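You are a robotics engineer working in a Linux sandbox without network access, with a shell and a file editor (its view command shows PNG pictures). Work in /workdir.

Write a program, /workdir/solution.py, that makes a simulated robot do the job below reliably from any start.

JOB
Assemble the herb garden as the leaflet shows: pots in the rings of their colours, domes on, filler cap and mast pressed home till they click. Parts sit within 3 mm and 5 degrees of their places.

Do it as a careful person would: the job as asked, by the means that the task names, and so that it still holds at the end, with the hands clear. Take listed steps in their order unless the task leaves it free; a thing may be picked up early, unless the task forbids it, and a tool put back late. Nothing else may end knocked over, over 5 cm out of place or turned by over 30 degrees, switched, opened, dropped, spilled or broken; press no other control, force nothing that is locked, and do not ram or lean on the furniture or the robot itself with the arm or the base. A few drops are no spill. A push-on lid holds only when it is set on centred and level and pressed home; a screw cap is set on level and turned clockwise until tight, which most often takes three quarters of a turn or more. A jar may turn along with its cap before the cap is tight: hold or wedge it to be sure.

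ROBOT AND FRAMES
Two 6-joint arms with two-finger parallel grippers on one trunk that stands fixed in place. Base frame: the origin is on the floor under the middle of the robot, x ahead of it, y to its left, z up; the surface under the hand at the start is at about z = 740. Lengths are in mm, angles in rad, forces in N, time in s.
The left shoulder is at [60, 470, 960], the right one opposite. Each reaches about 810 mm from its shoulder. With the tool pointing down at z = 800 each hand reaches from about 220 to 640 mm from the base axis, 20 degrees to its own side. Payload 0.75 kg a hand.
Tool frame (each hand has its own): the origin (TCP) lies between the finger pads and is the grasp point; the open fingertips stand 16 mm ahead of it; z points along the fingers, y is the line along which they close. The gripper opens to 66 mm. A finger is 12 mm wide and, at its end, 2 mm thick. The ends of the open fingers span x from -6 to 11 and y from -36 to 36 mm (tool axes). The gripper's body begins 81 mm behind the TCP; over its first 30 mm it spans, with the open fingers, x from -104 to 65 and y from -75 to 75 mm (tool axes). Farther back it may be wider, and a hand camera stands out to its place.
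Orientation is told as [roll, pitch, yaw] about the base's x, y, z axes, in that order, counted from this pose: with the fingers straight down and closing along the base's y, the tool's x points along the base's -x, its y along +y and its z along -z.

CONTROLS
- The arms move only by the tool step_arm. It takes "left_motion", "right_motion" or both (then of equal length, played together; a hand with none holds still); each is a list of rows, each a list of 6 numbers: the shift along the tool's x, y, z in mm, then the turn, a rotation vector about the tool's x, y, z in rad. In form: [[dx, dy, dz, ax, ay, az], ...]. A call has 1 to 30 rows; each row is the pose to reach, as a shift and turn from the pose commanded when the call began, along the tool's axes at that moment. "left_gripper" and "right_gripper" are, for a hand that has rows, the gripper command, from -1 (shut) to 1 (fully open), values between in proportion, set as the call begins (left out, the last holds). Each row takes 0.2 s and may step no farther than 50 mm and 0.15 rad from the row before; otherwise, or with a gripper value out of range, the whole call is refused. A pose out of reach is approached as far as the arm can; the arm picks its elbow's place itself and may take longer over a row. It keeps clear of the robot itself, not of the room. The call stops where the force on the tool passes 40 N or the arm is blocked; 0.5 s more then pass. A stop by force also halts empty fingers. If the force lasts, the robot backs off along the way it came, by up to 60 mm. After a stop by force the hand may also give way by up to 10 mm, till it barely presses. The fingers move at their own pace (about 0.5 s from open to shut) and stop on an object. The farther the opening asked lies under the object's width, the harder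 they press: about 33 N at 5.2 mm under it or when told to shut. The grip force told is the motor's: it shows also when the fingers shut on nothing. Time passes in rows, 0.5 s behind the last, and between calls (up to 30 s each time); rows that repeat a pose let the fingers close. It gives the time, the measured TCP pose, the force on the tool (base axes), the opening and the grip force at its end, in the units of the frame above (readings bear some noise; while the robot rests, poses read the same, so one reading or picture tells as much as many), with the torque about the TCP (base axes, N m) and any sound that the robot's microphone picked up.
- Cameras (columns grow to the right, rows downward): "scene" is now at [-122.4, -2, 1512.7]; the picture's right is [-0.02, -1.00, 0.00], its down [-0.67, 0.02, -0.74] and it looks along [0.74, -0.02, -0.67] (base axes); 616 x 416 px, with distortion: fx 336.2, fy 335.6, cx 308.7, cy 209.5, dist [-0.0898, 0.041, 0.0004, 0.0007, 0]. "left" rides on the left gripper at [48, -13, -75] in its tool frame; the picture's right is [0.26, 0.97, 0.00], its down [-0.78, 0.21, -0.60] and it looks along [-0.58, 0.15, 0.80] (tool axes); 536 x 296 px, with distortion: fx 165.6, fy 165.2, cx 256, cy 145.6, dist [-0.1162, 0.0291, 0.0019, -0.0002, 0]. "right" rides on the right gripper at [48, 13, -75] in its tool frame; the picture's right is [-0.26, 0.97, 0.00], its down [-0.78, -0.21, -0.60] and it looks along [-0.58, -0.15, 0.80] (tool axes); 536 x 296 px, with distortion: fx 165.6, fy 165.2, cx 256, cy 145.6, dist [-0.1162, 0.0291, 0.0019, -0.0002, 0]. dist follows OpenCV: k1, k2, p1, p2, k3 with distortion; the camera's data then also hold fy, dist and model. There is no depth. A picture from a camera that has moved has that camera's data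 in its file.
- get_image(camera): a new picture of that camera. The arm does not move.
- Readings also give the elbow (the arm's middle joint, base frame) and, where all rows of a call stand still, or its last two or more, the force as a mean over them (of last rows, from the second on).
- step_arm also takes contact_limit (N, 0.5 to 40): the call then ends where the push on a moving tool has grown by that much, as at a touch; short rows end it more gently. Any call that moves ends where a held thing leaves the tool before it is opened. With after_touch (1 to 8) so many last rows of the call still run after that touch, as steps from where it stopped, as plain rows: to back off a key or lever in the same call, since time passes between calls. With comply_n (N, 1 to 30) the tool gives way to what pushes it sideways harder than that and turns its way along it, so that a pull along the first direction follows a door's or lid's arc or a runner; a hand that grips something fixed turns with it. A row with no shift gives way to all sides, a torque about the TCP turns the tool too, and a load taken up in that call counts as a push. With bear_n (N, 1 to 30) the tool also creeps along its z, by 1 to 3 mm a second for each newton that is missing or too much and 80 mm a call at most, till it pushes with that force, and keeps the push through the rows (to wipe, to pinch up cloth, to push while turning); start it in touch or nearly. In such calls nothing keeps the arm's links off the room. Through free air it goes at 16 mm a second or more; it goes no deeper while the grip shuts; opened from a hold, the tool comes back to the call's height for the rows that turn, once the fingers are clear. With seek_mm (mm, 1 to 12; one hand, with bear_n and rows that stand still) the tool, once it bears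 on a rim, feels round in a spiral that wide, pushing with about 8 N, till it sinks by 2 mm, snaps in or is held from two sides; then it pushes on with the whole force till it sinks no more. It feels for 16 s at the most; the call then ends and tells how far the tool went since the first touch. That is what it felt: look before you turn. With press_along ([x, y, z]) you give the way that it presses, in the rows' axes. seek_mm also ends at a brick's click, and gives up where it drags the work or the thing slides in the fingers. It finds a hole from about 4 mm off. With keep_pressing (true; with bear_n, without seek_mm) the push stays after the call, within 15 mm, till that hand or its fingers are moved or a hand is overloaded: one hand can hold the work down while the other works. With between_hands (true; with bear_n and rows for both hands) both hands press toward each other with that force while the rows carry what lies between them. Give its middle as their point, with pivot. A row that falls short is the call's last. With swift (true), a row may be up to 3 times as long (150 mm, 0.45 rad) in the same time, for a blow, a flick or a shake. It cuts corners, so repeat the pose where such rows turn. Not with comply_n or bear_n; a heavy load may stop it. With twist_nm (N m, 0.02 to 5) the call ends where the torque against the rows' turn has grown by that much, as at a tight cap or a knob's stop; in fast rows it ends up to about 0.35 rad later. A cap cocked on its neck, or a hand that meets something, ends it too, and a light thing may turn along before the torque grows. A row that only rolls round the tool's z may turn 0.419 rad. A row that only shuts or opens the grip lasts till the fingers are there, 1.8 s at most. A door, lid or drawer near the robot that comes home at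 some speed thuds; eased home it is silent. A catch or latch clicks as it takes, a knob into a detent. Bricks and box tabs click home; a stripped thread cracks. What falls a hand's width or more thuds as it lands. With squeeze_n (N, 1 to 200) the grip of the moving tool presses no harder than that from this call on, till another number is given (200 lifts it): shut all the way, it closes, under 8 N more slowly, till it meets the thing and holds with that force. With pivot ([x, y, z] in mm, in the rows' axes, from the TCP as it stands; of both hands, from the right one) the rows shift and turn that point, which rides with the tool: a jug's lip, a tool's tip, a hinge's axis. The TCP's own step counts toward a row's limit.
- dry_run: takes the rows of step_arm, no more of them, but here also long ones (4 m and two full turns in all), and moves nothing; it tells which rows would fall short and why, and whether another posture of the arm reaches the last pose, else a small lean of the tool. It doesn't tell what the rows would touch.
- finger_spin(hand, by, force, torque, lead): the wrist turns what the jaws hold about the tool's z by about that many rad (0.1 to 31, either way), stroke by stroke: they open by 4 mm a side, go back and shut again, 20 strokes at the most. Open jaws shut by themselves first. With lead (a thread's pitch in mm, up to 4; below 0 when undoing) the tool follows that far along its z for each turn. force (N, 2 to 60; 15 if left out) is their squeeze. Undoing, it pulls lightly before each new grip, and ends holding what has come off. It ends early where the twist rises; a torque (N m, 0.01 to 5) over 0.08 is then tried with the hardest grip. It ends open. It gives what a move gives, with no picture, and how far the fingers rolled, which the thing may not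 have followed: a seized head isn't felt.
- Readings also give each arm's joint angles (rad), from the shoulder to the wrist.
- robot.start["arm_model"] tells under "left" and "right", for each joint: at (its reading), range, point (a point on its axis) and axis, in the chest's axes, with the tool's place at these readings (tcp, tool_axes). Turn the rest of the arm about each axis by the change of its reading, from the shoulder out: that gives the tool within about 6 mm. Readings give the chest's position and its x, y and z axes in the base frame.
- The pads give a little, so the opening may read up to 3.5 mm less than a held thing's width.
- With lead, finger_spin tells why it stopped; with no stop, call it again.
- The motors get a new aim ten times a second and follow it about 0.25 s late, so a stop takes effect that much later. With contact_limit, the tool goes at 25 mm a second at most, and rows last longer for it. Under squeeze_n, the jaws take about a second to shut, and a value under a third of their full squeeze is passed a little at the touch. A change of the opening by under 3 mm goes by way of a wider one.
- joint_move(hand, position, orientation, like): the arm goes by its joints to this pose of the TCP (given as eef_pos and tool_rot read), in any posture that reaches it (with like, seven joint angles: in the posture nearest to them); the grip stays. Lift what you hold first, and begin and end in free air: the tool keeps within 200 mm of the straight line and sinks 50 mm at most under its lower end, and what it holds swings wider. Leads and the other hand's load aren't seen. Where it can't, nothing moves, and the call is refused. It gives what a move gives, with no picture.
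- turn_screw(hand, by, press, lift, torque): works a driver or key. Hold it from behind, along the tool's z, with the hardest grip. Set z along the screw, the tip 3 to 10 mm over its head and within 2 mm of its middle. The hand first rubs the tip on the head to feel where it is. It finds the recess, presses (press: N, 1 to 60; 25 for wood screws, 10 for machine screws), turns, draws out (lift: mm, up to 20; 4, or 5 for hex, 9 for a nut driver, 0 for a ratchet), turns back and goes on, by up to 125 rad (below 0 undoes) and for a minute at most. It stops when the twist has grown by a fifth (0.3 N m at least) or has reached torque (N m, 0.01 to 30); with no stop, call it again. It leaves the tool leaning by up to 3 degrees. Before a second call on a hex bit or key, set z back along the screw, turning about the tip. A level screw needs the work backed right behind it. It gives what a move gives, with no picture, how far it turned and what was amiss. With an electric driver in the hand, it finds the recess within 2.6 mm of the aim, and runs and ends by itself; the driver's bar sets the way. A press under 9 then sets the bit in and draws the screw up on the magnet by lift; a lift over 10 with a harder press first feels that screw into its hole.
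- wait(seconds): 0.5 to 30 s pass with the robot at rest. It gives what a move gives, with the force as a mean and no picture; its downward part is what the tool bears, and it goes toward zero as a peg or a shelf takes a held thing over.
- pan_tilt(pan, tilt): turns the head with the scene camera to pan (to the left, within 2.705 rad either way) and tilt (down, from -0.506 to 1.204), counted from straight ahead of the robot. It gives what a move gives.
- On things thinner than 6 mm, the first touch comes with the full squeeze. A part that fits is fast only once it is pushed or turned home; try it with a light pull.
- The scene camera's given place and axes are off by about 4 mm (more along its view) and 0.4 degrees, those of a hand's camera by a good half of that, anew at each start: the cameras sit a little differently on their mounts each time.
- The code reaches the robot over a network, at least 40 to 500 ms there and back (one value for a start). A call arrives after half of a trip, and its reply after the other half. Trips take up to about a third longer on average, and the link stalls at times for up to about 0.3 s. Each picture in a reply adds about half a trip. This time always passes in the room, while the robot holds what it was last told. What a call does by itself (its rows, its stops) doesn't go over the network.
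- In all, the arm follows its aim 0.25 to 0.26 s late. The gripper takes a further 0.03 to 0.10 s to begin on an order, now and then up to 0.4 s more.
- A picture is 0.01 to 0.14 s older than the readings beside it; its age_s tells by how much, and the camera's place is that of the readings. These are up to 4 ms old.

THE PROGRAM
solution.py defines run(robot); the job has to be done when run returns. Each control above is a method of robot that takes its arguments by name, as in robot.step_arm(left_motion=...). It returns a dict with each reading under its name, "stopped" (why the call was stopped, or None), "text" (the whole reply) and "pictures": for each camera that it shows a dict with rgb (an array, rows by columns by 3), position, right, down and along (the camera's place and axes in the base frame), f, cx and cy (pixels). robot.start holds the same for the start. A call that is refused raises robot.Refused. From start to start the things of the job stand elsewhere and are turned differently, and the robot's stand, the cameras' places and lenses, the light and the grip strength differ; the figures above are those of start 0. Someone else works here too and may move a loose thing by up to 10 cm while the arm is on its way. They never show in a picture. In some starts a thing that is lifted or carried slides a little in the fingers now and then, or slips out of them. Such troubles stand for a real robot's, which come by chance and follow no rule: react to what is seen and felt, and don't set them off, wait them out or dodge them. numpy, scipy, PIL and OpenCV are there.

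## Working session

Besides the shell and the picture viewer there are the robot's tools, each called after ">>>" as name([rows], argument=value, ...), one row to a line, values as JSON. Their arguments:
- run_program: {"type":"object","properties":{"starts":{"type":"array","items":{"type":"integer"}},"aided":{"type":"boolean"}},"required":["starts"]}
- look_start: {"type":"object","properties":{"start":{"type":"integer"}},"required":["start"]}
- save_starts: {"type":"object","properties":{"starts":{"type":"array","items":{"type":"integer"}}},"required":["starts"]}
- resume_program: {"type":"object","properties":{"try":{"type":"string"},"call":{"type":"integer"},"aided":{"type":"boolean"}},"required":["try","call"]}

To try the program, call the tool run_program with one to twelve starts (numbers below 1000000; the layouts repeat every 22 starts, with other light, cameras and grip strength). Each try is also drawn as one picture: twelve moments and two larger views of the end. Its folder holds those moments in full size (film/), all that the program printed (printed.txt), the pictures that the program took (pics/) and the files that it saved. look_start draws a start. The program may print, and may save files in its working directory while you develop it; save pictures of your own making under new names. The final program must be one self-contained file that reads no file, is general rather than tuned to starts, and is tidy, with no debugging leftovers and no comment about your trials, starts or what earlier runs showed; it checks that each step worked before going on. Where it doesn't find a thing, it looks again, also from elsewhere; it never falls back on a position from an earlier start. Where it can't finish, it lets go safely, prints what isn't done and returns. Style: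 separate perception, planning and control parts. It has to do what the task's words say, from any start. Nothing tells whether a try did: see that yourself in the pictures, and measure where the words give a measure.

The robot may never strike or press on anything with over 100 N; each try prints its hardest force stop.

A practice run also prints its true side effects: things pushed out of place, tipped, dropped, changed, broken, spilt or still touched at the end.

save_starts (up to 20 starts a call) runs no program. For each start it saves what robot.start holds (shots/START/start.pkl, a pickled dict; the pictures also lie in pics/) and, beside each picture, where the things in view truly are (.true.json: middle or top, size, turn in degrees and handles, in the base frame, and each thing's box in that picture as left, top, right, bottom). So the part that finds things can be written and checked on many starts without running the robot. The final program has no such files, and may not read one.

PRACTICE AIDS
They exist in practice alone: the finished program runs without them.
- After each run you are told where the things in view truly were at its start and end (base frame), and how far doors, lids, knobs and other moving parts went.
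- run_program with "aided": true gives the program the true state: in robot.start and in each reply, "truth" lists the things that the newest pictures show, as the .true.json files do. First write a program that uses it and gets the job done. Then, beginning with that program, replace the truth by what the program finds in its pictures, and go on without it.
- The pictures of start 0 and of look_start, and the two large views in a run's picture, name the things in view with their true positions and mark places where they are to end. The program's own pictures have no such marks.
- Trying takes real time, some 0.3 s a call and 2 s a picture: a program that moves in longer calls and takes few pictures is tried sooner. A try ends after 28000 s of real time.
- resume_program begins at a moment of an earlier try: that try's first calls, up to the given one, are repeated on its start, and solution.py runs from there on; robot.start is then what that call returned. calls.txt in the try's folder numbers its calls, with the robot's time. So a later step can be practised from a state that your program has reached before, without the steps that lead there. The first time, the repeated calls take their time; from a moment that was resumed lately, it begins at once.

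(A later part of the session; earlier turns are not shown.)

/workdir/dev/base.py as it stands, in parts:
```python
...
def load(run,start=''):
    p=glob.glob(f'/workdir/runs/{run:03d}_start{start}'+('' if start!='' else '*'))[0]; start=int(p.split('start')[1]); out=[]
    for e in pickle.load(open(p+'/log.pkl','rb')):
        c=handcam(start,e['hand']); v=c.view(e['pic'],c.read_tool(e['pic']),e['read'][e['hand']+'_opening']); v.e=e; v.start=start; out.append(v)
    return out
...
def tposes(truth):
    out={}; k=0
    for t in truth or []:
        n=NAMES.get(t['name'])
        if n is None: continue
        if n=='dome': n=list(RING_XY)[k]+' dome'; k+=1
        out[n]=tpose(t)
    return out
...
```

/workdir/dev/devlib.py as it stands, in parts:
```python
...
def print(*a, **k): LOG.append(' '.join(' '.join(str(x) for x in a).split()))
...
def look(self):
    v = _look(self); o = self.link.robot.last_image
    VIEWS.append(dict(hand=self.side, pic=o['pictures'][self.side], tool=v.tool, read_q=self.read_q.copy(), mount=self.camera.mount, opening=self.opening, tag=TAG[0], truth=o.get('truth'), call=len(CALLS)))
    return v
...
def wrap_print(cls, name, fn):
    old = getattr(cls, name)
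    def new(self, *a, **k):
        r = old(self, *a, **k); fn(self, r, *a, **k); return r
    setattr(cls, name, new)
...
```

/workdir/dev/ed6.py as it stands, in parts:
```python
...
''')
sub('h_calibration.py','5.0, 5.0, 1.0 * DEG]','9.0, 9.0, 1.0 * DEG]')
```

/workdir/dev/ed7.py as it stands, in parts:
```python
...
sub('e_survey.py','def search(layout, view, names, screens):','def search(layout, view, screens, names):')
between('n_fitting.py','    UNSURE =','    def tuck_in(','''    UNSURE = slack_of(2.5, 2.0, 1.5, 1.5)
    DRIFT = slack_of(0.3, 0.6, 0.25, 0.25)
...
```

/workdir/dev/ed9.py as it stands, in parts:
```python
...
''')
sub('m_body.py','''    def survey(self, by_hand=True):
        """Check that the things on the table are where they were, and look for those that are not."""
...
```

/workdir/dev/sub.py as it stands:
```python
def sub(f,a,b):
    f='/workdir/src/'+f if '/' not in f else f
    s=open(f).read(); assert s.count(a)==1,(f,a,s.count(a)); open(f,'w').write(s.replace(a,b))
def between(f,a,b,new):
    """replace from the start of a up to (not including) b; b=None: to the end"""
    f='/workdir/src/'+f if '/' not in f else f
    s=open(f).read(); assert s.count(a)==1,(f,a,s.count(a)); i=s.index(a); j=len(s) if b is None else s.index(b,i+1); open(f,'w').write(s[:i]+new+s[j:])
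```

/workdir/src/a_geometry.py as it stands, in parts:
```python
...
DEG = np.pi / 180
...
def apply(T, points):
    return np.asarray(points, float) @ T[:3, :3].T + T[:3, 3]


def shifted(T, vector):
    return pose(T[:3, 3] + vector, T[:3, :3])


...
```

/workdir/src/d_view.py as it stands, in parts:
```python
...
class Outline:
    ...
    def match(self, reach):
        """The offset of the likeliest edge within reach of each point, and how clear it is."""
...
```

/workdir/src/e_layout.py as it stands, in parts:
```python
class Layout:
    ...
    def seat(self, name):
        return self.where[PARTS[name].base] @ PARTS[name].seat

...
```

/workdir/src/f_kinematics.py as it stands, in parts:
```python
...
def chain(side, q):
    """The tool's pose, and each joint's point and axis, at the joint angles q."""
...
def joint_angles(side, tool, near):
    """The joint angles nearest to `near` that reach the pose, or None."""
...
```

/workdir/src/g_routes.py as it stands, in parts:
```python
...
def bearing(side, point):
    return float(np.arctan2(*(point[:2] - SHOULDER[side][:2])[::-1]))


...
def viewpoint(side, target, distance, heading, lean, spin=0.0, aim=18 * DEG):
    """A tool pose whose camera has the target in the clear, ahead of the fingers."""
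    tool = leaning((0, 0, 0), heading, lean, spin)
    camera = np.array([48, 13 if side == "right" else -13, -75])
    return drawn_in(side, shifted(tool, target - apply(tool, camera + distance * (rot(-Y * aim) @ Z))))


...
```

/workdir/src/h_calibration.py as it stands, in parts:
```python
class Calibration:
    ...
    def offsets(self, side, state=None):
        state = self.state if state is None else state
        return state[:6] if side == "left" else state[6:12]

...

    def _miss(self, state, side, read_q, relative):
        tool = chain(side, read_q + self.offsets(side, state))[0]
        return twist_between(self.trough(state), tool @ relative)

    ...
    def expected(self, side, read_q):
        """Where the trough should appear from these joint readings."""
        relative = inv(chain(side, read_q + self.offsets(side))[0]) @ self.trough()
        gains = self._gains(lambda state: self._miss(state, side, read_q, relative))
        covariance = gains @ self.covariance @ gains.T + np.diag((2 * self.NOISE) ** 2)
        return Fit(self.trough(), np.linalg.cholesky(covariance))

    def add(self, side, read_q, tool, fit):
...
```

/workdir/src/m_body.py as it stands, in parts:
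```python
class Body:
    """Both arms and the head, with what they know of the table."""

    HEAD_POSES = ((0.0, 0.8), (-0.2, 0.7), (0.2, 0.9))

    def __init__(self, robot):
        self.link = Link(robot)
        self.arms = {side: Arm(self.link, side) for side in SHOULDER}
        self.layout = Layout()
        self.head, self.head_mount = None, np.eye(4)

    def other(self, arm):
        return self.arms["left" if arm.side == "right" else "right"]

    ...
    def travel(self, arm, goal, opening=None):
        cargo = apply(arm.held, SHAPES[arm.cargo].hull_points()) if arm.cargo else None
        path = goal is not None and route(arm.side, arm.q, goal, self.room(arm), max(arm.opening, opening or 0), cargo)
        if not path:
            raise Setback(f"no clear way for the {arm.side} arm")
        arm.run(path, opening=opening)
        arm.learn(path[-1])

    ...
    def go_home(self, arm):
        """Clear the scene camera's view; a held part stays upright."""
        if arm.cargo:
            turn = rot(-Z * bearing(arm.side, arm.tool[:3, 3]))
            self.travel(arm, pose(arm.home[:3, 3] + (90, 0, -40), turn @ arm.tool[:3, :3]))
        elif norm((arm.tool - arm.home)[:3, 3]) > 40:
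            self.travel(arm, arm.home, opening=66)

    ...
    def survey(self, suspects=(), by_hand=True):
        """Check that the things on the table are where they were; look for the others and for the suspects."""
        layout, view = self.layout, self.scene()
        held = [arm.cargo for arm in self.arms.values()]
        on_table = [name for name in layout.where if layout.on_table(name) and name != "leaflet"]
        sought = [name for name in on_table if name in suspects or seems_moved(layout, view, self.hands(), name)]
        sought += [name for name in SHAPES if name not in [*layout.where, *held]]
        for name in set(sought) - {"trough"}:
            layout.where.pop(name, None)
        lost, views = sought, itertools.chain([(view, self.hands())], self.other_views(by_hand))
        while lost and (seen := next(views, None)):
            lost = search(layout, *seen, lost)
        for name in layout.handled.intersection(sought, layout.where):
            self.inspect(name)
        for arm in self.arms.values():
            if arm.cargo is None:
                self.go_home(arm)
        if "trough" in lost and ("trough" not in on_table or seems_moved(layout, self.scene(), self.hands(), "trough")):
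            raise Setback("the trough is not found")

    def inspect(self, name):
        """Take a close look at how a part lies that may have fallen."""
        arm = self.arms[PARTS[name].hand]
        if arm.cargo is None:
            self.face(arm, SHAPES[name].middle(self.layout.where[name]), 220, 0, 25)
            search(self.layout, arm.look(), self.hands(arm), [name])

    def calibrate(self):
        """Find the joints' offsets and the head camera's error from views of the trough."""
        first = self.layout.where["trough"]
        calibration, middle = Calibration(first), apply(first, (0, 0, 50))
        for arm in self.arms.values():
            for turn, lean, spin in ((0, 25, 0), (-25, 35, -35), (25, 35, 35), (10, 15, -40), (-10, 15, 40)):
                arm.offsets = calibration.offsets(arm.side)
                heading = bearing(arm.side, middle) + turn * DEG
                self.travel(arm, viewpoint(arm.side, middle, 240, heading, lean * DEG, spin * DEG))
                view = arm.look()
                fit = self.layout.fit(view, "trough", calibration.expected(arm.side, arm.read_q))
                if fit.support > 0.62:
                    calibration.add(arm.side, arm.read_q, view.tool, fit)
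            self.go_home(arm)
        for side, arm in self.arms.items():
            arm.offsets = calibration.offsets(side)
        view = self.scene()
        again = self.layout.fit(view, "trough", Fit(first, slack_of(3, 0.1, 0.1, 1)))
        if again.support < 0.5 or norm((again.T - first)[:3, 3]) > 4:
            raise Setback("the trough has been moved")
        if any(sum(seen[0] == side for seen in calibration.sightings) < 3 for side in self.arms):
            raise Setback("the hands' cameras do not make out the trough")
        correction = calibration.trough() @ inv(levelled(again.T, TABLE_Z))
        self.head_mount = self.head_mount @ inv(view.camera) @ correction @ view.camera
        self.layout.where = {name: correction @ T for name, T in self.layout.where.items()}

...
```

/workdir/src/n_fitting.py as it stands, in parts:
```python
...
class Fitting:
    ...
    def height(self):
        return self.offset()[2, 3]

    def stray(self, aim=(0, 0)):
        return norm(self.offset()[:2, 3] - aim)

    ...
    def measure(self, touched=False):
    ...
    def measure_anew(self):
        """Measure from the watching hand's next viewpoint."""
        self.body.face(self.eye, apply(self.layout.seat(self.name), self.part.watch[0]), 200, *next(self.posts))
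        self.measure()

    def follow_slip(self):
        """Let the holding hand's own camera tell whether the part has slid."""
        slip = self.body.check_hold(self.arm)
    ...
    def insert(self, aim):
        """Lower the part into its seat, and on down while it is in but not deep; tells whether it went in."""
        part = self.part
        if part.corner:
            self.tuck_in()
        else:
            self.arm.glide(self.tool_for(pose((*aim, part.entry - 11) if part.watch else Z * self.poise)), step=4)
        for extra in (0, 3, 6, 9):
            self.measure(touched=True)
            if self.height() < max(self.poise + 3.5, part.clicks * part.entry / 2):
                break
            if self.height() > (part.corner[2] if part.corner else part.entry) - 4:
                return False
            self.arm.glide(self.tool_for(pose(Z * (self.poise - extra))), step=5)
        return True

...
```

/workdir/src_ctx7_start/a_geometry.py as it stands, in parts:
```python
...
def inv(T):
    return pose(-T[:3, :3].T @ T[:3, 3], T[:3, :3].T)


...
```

```bash
cd /workdir/dev; python - <<'E'
from sub import *
between('m_body.py','        for arm in self.arms.values():\n            for turn, lean, spin in','        for side, arm in self.arms.items():\n            arm.offsets','''        for arm in self.arms.values():
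            for least, (turn, lean, spin) in itertools.product((0.62, 0.5), self.CALIBRATION_POSES):
                if least < 0.6 and calibration.is_settled(arm.side):
                    break
                arm.offsets = calibration.offsets(arm.side)
                heading = bearing(arm.side, middle) + turn * DEG
                self.travel(arm, viewpoint(arm.side, middle, 240, heading, lean * DEG, spin * DEG))
                view = arm.look()
                fit = self.layout.fit(view, "trough", calibration.expected(arm.side, arm.read_q))
                if fit.support > least:
                    calibration.add(arm.side, arm.read_q, view.tool, fit)
            self.go_home(arm)
''')
sub('m_body.py','''    HEAD_POSES = ((0.0, 0.8), (-0.2, 0.7), (0.2, 0.9))
''','''    HEAD_POSES = ((0.0, 0.8), (-0.2, 0.7), (0.2, 0.9))
    CALIBRATION_POSES = ((0, 25, 0), (-25, 35, -35), (25, 35, 35), (10, 15, -40), (-10, 15, 40))
''')
sub('m_body.py','again.support < 0.5 or','again.support < 0.42 or')
sub('m_body.py','if any(sum(seen[0] == side for seen in calibration.sightings) < 3 for side in self.arms):','if not all(map(calibration.is_settled, self.arms)):')
sub('h_calibration.py','''    def _miss(self''','''    def is_settled(self, side):
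        return sum(seen[0] == side for seen in self.sightings) >= 3

    def _miss(self''')
sub('n_fitting.py','''    def stray(self, aim''','''    def is_in(self):
        """Whether the part is too low to be resting on the rim of its seat."""
        return self.height() < (self.part.corner[2] if self.part.corner else self.part.entry) - 4

    def stray(self, aim''')
sub('n_fitting.py','''            if self.height() > (part.corner[2] if part.corner else part.entry) - 4:
''','''            if not self.is_in():
''')
sub('n_fitting.py','''            self.measure()
            allowed =''','''            self.measure()
            if self.is_in():
                return
            allowed =''')
E
cat >> devlib.py <<'E'
wrap_print(Fitting, 'insert', lambda self, r, aim: print('  INSERT', self.name, r))
E
for s in 318 320 323 303 313; do ./lg.sh 30 $s | grep -B2 "TRY None" | grep -v "^--" | cut -c1-110; done | head -100
```

```text
v24 off [-0.37 0.37 14.04] rot [-0.01 -0.08 0.18] F [1.6, -0.4, 1.1] trough 0.88/201 | float 0.82/97 TRUE [ 0.
v25 off [-3.25 3.53 11.89] rot [ 0.34 -0.84 0.15] F [0.1, -0.6, 7.8] trough 0.90/208 | float 0.89/108 TRUE [-2
TRY None False
v35 off [-1.29 2.73 3.9 ] rot [ 0.52 -1.02 0.17] F [0.6, 0.8, 2.5] trough 0.88/204 | float 0.89/102 TRUE [-0.5
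v36 off [-0.77 1.5 2. ] rot [-0.26 -0.11 0.18] F [-5.7, -4.7, 0.0] trough 0.87/205 | float 0.83/92 TRUE [-0.36
TRY None True
v44 off [ 0.11 0.09 17.78] rot [-0.11 0.27 -0.26] F [3.3, 2.1, 0.5] trough 0.87/197 | float 0.86/105 TRUE [ 0.
v45 off [-3.11 3.96 11.79] rot [ 0.23 -0.32 -0.03] F [0.6, 0.4, 8.0] trough 0.88/201 | float 0.80/98 TRUE [-1.
TRY None False
v52 off [ 0.42 0.24 16.18] rot [ 0.04 0. -0.1 ] F [-0.8, -0.7, 0.1] trough 0.86/193 | float 0.82/95 TRUE [ 1.7
v53 off [-2.24 3.44 10.52] rot [ 0.48 -0.63 -0.11] F [-0.9, -1.3, 7.0] trough 0.88/202 | float 0.85/101 TRUE [
TRY None False
v64 off [ 0.13 0.44 14.81] rot [-0.06 0.13 -0.04] F [-2.3, -1.4, 0.7] trough 0.87/198 | float 0.83/96 TRUE [ 0
v65 off [-0.35 1.63 2.75] rot [-0.52 -0.22 0.06] F [-0.1, -0.2, 1.8] trough 0.87/200 | float 0.85/86 TRUE [-0.
TRY None True
v72 off [ 0.08 -0.31 19.7 ] rot [-0.25 0.28 -0.26] F [-3.4, -3.8, 1.0] trough 0.89/202 | float 0.86/106 TRUE [
v73 off [-1.47 2.47 10.8 ] rot [-0.55 0.27 -0.11] F [-0.5, -0.3, 9.7] trough 0.89/201 | float 0.84/101 TRUE [-
TRY None False
v25 off [-1.49 0.21 3.91] rot [ 0.66 -0.18 -0.04] F [0.4, 0.5, 1.6] trough 0.87/156 | float 0.79/61 | float 0.
v26 off [-0.86 0.75 1.77] rot [ 1.17 -0.53 -0.06] F [-2.2, -2.9, 1.5] trough 0.85/153 | float 0.76/55 | float 
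TRY None True
v36 off [-0.38 -0.31 16.4 ] rot [-0.28 0.03 -0.14] F [-1.6, -0.8, 1.6] trough 0.86/152 | float 0.88/84 TRUE [ 
v37 off [-0.86 0.51 2.35] rot [ 0.11 0.07 -0.04] F [1.4, 1.0, 1.7] trough 0.86/155 | float 0.74/50 | float 0.8
TRY None True
v45 off [-0.07 -0.74 14.26] rot [-0.38 0.4 0.15] F [1.4, 1.8, 2.0] trough 0.89/155 | float 0.86/76 TRUE [ 1.47
v46 off [-2.09 1.25 10.72] rot [-1.97 0.35 0.21] F [-1.3, -0.3, 9.2] trough 0.87/148 | float 0.75/67 | float 0
TRY None False
v60 off [-0.47 0.52 17.19] rot [-0.13 0.04 -0.07] F [2.2, 1.3, 1.3] trough 0.88/144 | float 0.76/66 | float 0.
v61 off [-2.74 1.9 11.47] rot [-0.69 -0.18 -0.16] F [-1.8, -1.3, 6.9] trough 0.85/139 | float 0.83/67 TRUE [-0
TRY None False
v72 off [ 0.23 -1.05 15.43] rot [-0.02 0.01 0.01] F [-0.1, 0.0, 0.9] trough 0.86/135 | float 0.82/54 TRUE [ 1.
v73 off [-0.88 -0.07 1.2 ] rot [ 0.14 -0.16 -0.08] F [0.9, -0.1, 2.1] trough 0.76/132 | float 0.92/22 TRUE [ 1
TRY None True
v82 off [ 0.45 -0.76 16.56] rot [ 0.06 0.13 -0.3 ] F [2.1, 1.1, 1.0] trough 0.85/140 | float 0.96/64 TRUE [ 2.
v83 off [-0.41 0.31 1.54] rot [ 0.11 -0.2 -0.24] F [-2.9, -1.1, 4.6] trough 0.75/130 | float 0.95/21 TRUE [ 2.
TRY None True
v20 off [-0.16 0.82 13.59] rot [ 0.07 -0.05 0.14] F [-1.3, -0.9, 0.3] trough 0.85/111 | float 0.94/114 TRUE [ 
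v21 off [-1.08 3.06 1.29] rot [ 1.41 -2.08 0.24] F [1.3, 1.5, 1.8] trough 0.84/111 | float 0.83/103 TRUE [ 0.7
TRY None True
v31 off [-0.14 0.23 11.24] rot [-0.01 0.39 0.47] F [5.5, 3.4, 2.9] trough 0.86/112 | float 0.84/102 TRUE [ 0.6
v32 off [-0.19 -0.05 10.21] rot [-0.9 1.05 -0.33] F [0.7, 0.5, 1.6] trough 0.79/107 | float 0.83/101 TRUE [-0.
TRY None False
v42 off [-0.93 0.53 18.96] rot [-0.16 0.05 -0.17] F [-3.8, -2.6, 0.4] trough 0.84/117 | float 0.86/106 TRUE [-
v43 off [-1.37 2.3 12.49] rot [-1. 1.2 -0.28] F [-2.1, -2.0, 10.5] trough 0.81/112 | float 0.89/110 TRUE [-1.9
TRY None False
v58 off [ 0.68 -0.35 18.4 ] rot [ 0.05 -0.17 0.15] F [-2.6, -0.9, 1.0] trough 0.89/124 | float 0.83/100 TRUE [
v59 off [0.15 1.6 0.47] rot [-0.1 0.31 0.25] F [-2.3, -2.1, 3.8] trough 0.89/119 | float 0.72/88 | float 0.72/
TRY None True
v70 off [ 0.82 0.85 14.42] rot [ 0.05 0.31 -0.12] F [2.6, 2.1, 0.5] trough 0.85/115 | float 0.91/111 TRUE [ 1.
v71 off [-0.9 4.08 9.61] rot [ 0.98 -1.13 -0.02] F [-1.9, -1.9, 6.2] trough 0.84/114 | float 0.84/104 TRUE [-0
TRY None False
v87 off [ 0.88 -0.11 13.52] rot [-0.25 0.26 0.37] F [-3.5, -2.3, 1.1] trough 0.85/113 | float 0.85/104 TRUE [ 
v88 off [-1.21 3.25 1.04] rot [ 0.45 -0.57 0.45] F [-0.9, -0.6, 1.1] trough 0.92/123 | float 0.75/92 | float 0
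TRY None True
v25 off [-0.82 -1.04 14.79] rot [-0.28 0.28 0.19] F [-4.4, -3.0, -0.5] trough 0.91/194 | float 0.87/110 TRUE [
v26 off [-2.95 3.95 11.98] rot [ 0.6 -0.63 0.03] F [-0.2, 0.3, 6.9] trough 0.91/188 | float 0.85/105 TRUE [-2.
TRY None False
v40 off [-0.05 -0.42 13.04] rot [-0.22 0.06 0.09] F [3.4, 1.8, -0.2] trough 0.91/186 | float 0.83/99 TRUE [ 0.
v41 off [-2.37 2.32 10.61] rot [ 0.43 -0.77 0.22] F [-2.1, -2.5, 4.3] trough 0.91/189 | float 0.87/109 TRUE [-
TRY None False
v51 off [ 0.14 -0.26 15.14] rot [-0.01 -0.01 0.16] F [-0.4, -0.9, 1.8] trough 0.90/185 | float 0.86/102 TRUE [
v52 off [-0. 0.89 1.03] rot [ 0.13 -0.61 0.05] F [0.6, 0.2, 2.8] trough 0.86/182 | float 0.79/81 | float 0.86/
TRY None True
v65 off [-0.7 1.78 4.93] rot [-0.24 -0.12 0.18] F [-3.5, -3.3, 0.5] trough 0.86/175 | float 0.89/101 TRUE [-1.
v66 off [-1.33 0.96 0.91] rot [ 0.41 -0.67 0.24] F [1.8, 1.2, 2.7] trough 0.86/180 | float 0.78/84 | float 0.7
TRY None True
v75 off [-0.44 0.12 15.98] rot [ 0.23 -0.1 0.06] F [0.8, 1.3, 1.7] trough 0.90/184 | float 0.83/101 TRUE [ 0. 
v76 off [0.89 1.04 1.18] rot [-0.64 -0.35 0. ] F [-1.3, -0.8, 5.4] trough 0.82/173 | float 0.83/80 TRUE [1. 0.
TRY None True
v89 off [-0.55 0.14 14.45] rot [-0.02 0.06 -0.05] F [2.5, 1.7, -0.4] trough 0.90/184 | float 0.83/101 TRUE [ 0
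v90 off [-2.39 2.74 11.43] rot [ 0.6 -0.69 -0.16] F [-2.0, -1.9, 5.9] trough 0.88/180 | float 0.85/106 TRUE [-
TRY None False
v18 off [-0.29 0.12 19.72] rot [0.02 0.01 0.04] F [0.2, -0.2, 1.7] trough 0.93/166 | float 0.96/116 TRUE [-0.8
v19 off [-0.54 2.79 0.68] rot [-0.32 -2.7 0.12] F [0.6, -0.5, 5.0] trough 0.86/122 | float 0.79/97 | float 0.7
TRY None True
v27 off [-0.06 0.11 17.74] rot [0.1 0.15 0.01] F [0.0, -0.9, 1.0] trough 0.92/162 | float 0.95/113 TRUE [ 0.33
v28 off [-0.62 2.98 -0.23] rot [ 0.14 -3.24 0.15] F [1.0, 0.6, 2.3] trough 0.84/120 | float 0.75/92 | float 0.
TRY None True
v35 off [-0.32 -0.33 15.78] rot [-0.05 0.47 -0.11] F [2.4, 1.1, 0.4] trough 0.90/152 | float 0.94/113 TRUE [-0
v36 off [-0.6 2.59 3.43] rot [-0.06 -0.86 -0.07] F [1.6, 0.8, 1.0] trough 0.87/137 | float 0.83/101 TRUE [-0.4
TRY None True
v45 off [ 0.87 -0.39 15.68] rot [ 0.06 -0.17 -0.13] F [0.3, 0.5, 1.7] trough 0.90/156 | float 0.96/116 TRUE [ 
v46 off [0.52 0.89 0.72] rot [-0.14 -0.9 0.05] F [-1.9, -2.6, 2.5] trough 0.88/130 | float 0.82/99 TRUE [ 0.15
TRY None True
v56 off [0.57 2.17 4.24] rot [-0.48 -1.13 0.17] F [0.6, 1.0, 1.9] trough 0.89/140 | float 0.83/102 TRUE [ 0.33
v57 off [0.42 3.51 2.61] rot [-0.17 -2.3 -0.04] F [-4.2, -3.6, -0.3] trough 0.88/138 | float 0.86/105 TRUE [ 0
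TRY None True
v65 off [ 0.04 -0.11 15.3 ] rot [-0.09 0.03 0.14] F [0.3, 0.0, 1.1] trough 0.90/159 | float 0.93/113 TRUE [ 0.
v66 off [-0.24 0.72 1.5 ] rot [-0.25 -0.04 0.34] F [0.4, 0.9, 2.7] trough 0.84/124 | float 0.80/97 TRUE [-0.66
TRY None True
```

```bash
cd /workdir/dev; cat > x1.py <<'E'
from base import *
import re
for s in (318,320,323,303,313,319):
    L=open(f'/workdir/runs/030_start{s}/log.txt').read().split('\n'); V=pickle.load(open(f'/workdir/runs/030_start{s}/log.pkl','rb'))['views']
    prev=None; last=0
    for i,l in enumerate(L):
        if l.startswith('TRY'):
            if 'None' in l:
                rows=[]
                for m in L[last:i]:
                    g=re.match(r'v(\d+) off \[(.*?)\]',m)
                    if g: rows.append((int(g[1]),np.array(g[2].split(),float)))
                k=max(j for j,(v,o) in enumerate(rows) if o[2]>12.6) if 'True' in l else len(rows)-2
                if k+1>=len(rows): continue
                (a,oa),(b,ob)=rows[k],rows[k+1]
                W=tposes(V[a]['truth'])['trough']
                d=W[:3,:3].T@(apply(V[b]['tool'],(0,0,0))-apply(V[a]['tool'],(0,0,0)))
                foot=apply(inv(V[a]['tool']),apply(W,(104,30,10)+oa)); df=W[:3,:3].T@(apply(V[b]['tool'],foot)-apply(V[a]['tool'],foot))
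                # wanted
                q0=V[a]['read_q']; T0=chain('right',q0)[0]; qw=joint_angles('right',shifted(T0,-W[:3,:3]@oa),q0)
                print(s,l[-5:],'from',oa,'est end',ob,'by readings',oa+df,'dq wanted',(qw-q0)*1000//1,'short',(qw-V[b]['read_q'])*1000//1)
            last=i
E
python x1.py
```

```text
318 False from [-0.37  0.37 14.04] est end [-3.25  3.53 11.89] by readings [-4.29  4.14 12.23] dq wanted [ -1.  16.  17.   0. -34.  -1.] short [-1. 12. 11.  2. -3. -2.]
318  True from [-1.37  1.6  16.84] est end [ 0.33  0.26 12.29] by readings [ 0.21  0.14 12.15] dq wanted [  0.  13.  33.   0. -47.  -1.] short [  1.   2.  40.  -4. -56.   2.]
318 False from [ 0.11  0.09 17.78] est end [-3.11  3.96 11.79] by readings [-3.83  4.52 11.76] dq wanted [  0.  23.  17.   0. -41.  -2.] short [-1. 16.  2.  3.  6.  1.]
318 False from [ 0.42  0.24 16.18] est end [-2.24  3.44 10.52] by readings [-2.56  3.97 10.84] dq wanted [  0.  22.  12.   0. -36.   0.] short [ 1. 11. 11.  0. -8.  0.]
318  True from [ 0.13  0.44 14.81] est end [-0.35  1.63  2.75] by readings [-1.06  1.36  1.91] dq wanted [  0.  20.  13.   0. -34.  -1.] short [ 0. -3. 10.  0. -6.  0.]
318 False from [ 0.08 -0.31 19.7 ] est end [-1.47  2.47 10.8 ] by readings [-3.4   4.32 10.63] dq wanted [ -1.  27.  15.   0. -44.  -2.] short [ 0. 11.  8.  0.  0.  1.]
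320  True from [-0.47 -0.71 16.73] est end [-0.54 -0.05  5.42] by readings [-1.48  0.56  4.54] dq wanted [ -2.  27.  12.   3. -41.  -6.] short [-3. 10. -5.  3.  4. -4.]
320  True from [-0.38 -0.31 16.4 ] est end [-0.86  0.51  2.35] by readings [-1.68  1.    1.79] dq wanted [ -1.  27.  11.   4. -40.  -6.] short [  2.   1.   1. -15.   2.  16.]
320 False from [-0.07 -0.74 14.26] est end [-2.09  1.25 10.72] by readings [-6.54  3.   11.23] dq wanted [ -2.  25.   7.   5. -34.  -8.] short [-2. 17. -1. -8. 13.  8.]
320 False from [-0.47  0.52 17.19] est end [-2.74  1.9  11.47] by readings [-4.56  2.42 12.21] dq wanted [  0.  30.  12.  17. -43. -19.] short [-1. 18.  7. -2. -9.  0.]
320  True from [ 0.23 -1.05 15.43] est end [-0.88 -0.07  1.2 ] by readings [-0.26 -0.12  1.36] dq wanted [ -2.  33.   2.  63. -32. -68.] short [ -1.   2.   1.  12.  -4. -14.]
320  True from [ 0.45 -0.76 16.56] est end [-0.41  0.31  1.54] by readings [0.28 0.36 1.56] dq wanted [ -1.  36.   2.  77. -34. -81.] short [ -2.   3.   0.  28.  -4. -26.]
323  True from [-0.16  0.82 13.59] est end [-1.08  3.06  1.29] by readings [0.01 1.22 2.15] dq wanted [  0.  15.  18.  -2. -34.   1.] short [ 1.  1.  4. -2. -4.  0.]
323 False from [-0.14  0.23 11.24] est end [-0.19 -0.05 10.21] by readings [-0.92  2.3   8.15] dq wanted [ -1.  15.   9.  -1. -26.   1.] short [ -5.  16.  -8.  18.   6. -24.]
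323 False from [-0.93  0.53 18.96] est end [-1.37  2.3  12.49] by readings [-3.26  6.05 11.49] dq wanted [ -2.  25.  19.  -2. -45.   1.] short [ 1.  9. 17. -5. -7.  4.]
323  True from [ 0.68 -0.35 18.4 ] est end [0.15 1.6  0.47] by readings [0.05 1.47 0.64] dq wanted [  0.  31.   6.  -2. -39.   2.] short [ 1. -4.  9. -3. -8.  2.]
323 False from [ 0.82  0.85 14.42] est end [-0.9   4.08  9.61] by readings [-0.65  2.9  10.76] dq wanted [  2.  21.  10.  -3. -33.   4.] short [ 0. 19. -4.  1.  0. -1.]
323  True from [ 0.88 -0.11 13.52] est end [-1.21  3.25  1.04] by readings [-1.01  2.09  2.3 ] dq wanted [  1.  23.   4.  -3. -28.   3.] short [ 0.  0.  4. -1.  1. -2.]
303 False from [-0.82 -1.04 14.79] est end [-2.95  3.95 11.98] by readings [-3.2   4.71 11.96] dq wanted [ -3.  23.   9.   2. -34.  -5.] short [-1. 20. -2.  0.  8. -4.]
303 False from [-0.05 -0.42 13.04] est end [-2.37  2.32 10.61] by readings [-2.04  2.21 10.99] dq wanted [ -1.  21.   7.   1. -30.  -2.] short [ -1.  16.   5.  -2. -10.   3.]
303  True from [ 0.14 -0.26 15.14] est end [-0.    0.89  1.03] by readings [-0.48  0.96  1.22] dq wanted [ -1.  24.   9.   1. -34.  -2.] short [-1.  2. -1.  0.  3. -3.]
303  True from [-0.3   0.31 13.82] est end [-1.68  1.43  4.74] by readings [-1.41  1.18  5.01] dq wanted [ -1.  20.  12.   1. -33.  -2.] short [ 0.  6.  4. -4. -5.  2.]
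303  True from [-0.44  0.12 15.98] est end [0.89 1.04 1.18] by readings [0.36 1.15 1.36] dq wanted [ -1.  24.  13.   2. -38.  -4.] short [ -2.  -2.   9.  10. -11.  -9.]
303 False from [-0.55  0.14 14.45] est end [-2.39  2.74 11.43] by readings [-2.4   3.08 11.24] dq wanted [ -1.  21.  12.   1. -35.  -3.] short [-1. 16.  6.  1. -8. -3.]
313  True from [-0.29  0.12 19.72] est end [-0.54  2.79  0.68] by readings [-0.41  1.33  1.3 ] dq wanted [ -1.  27.  17.  -8. -45.  11.] short [-1. -1.  4.  2. -2. -1.]
313  True from [-0.06  0.11 17.74] est end [-0.62  2.98 -0.23] by readings [-0.67  0.75  1.3 ] dq wanted [ -1.  24.  15.  -6. -40.   9.] short [-1.  2. -1.  0.  2.  0.]
313  True from [-0.32 -0.33 15.78] est end [-0.6   2.59  3.43] by readings [-0.91  2.49  5.27] dq wanted [ -1.  23.  11.  -5. -35.   7.] short [ -1.  14. -15.   7.  17.  -8.]
313  True from [ 0.87 -0.39 15.68] est end [0.52 0.89 0.72] by readings [0.49 0.21 1.42] dq wanted [  1.  26.   5. -10. -32.  13.] short [ 0.  4. -6.  1.  3.  1.]
313  True from [-0.72  0.6  14.04] est end [0.57 2.17 4.24] by readings [0.2  2.33 4.62] dq wanted [ -1.  18.  15.  -9. -33.  11.] short [ 0.  6.  2.  4. -1.  2.]
313  True from [ 0.04 -0.11 15.3 ] est end [-0.24  0.72  1.5 ] by readings [-0.54  0.81  1.07] dq wanted [ -1.  24.   8. -11. -33.  14.] short [-1.  0.  2.  0. -1.  1.]
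319  True from [ 1.95  0.31 15.65] est end [ 0.09 -0.35 12.59] by readings [ 0.09 -0.36 12.46] dq wanted [  3.  23.   8.  -5. -32.   7.] short [  0.  23.  -4.  -2. -16.  -2.]
319 False from [ 0.7  -1.34 12.08] est end [ 0.04 -1.18 11.96] by readings [-0.28  1.38 11.21] dq wanted [  0.  24.  -6.  -3. -20.   3.] short [  0.  22. -10.  -3.   0.   2.]
319  True from [-0.96  2.85 17.8 ] est end [ 0.72 -0.18 10.72] by readings [ 0.83  0.47 10.31] dq wanted [  0.  14.  34.  -8. -50.   8.] short [  2.  13.  10.  -7. -27.   9.]
319  True from [-0.53  0.53 15.5 ] est end [-0.78  2.11  1.79] by readings [-0.91  2.17  1.95] dq wanted [ -1.  22.  12.  -7. -35.   7.] short [ 0. -3.  8. -4. -2.  4.]
319  True from [ 0.01  0.45 14.19] est end [-0.62  2.11  5.43] by readings [-1.48  5.26  5.33] dq wanted [  0.  20.  10.  -7. -31.   7.] short [ -1.  -7.  28.   0. -15.  -2.]
319 False from [-0.4   0.2  10.24] est end [-0.66  7.09 13.39] by readings [-1.15  7.05 13.57] dq wanted [ -1.  17.   4. -13. -22.  12.] short [  10.  -15.   92.  -97. -100.   85.]
```

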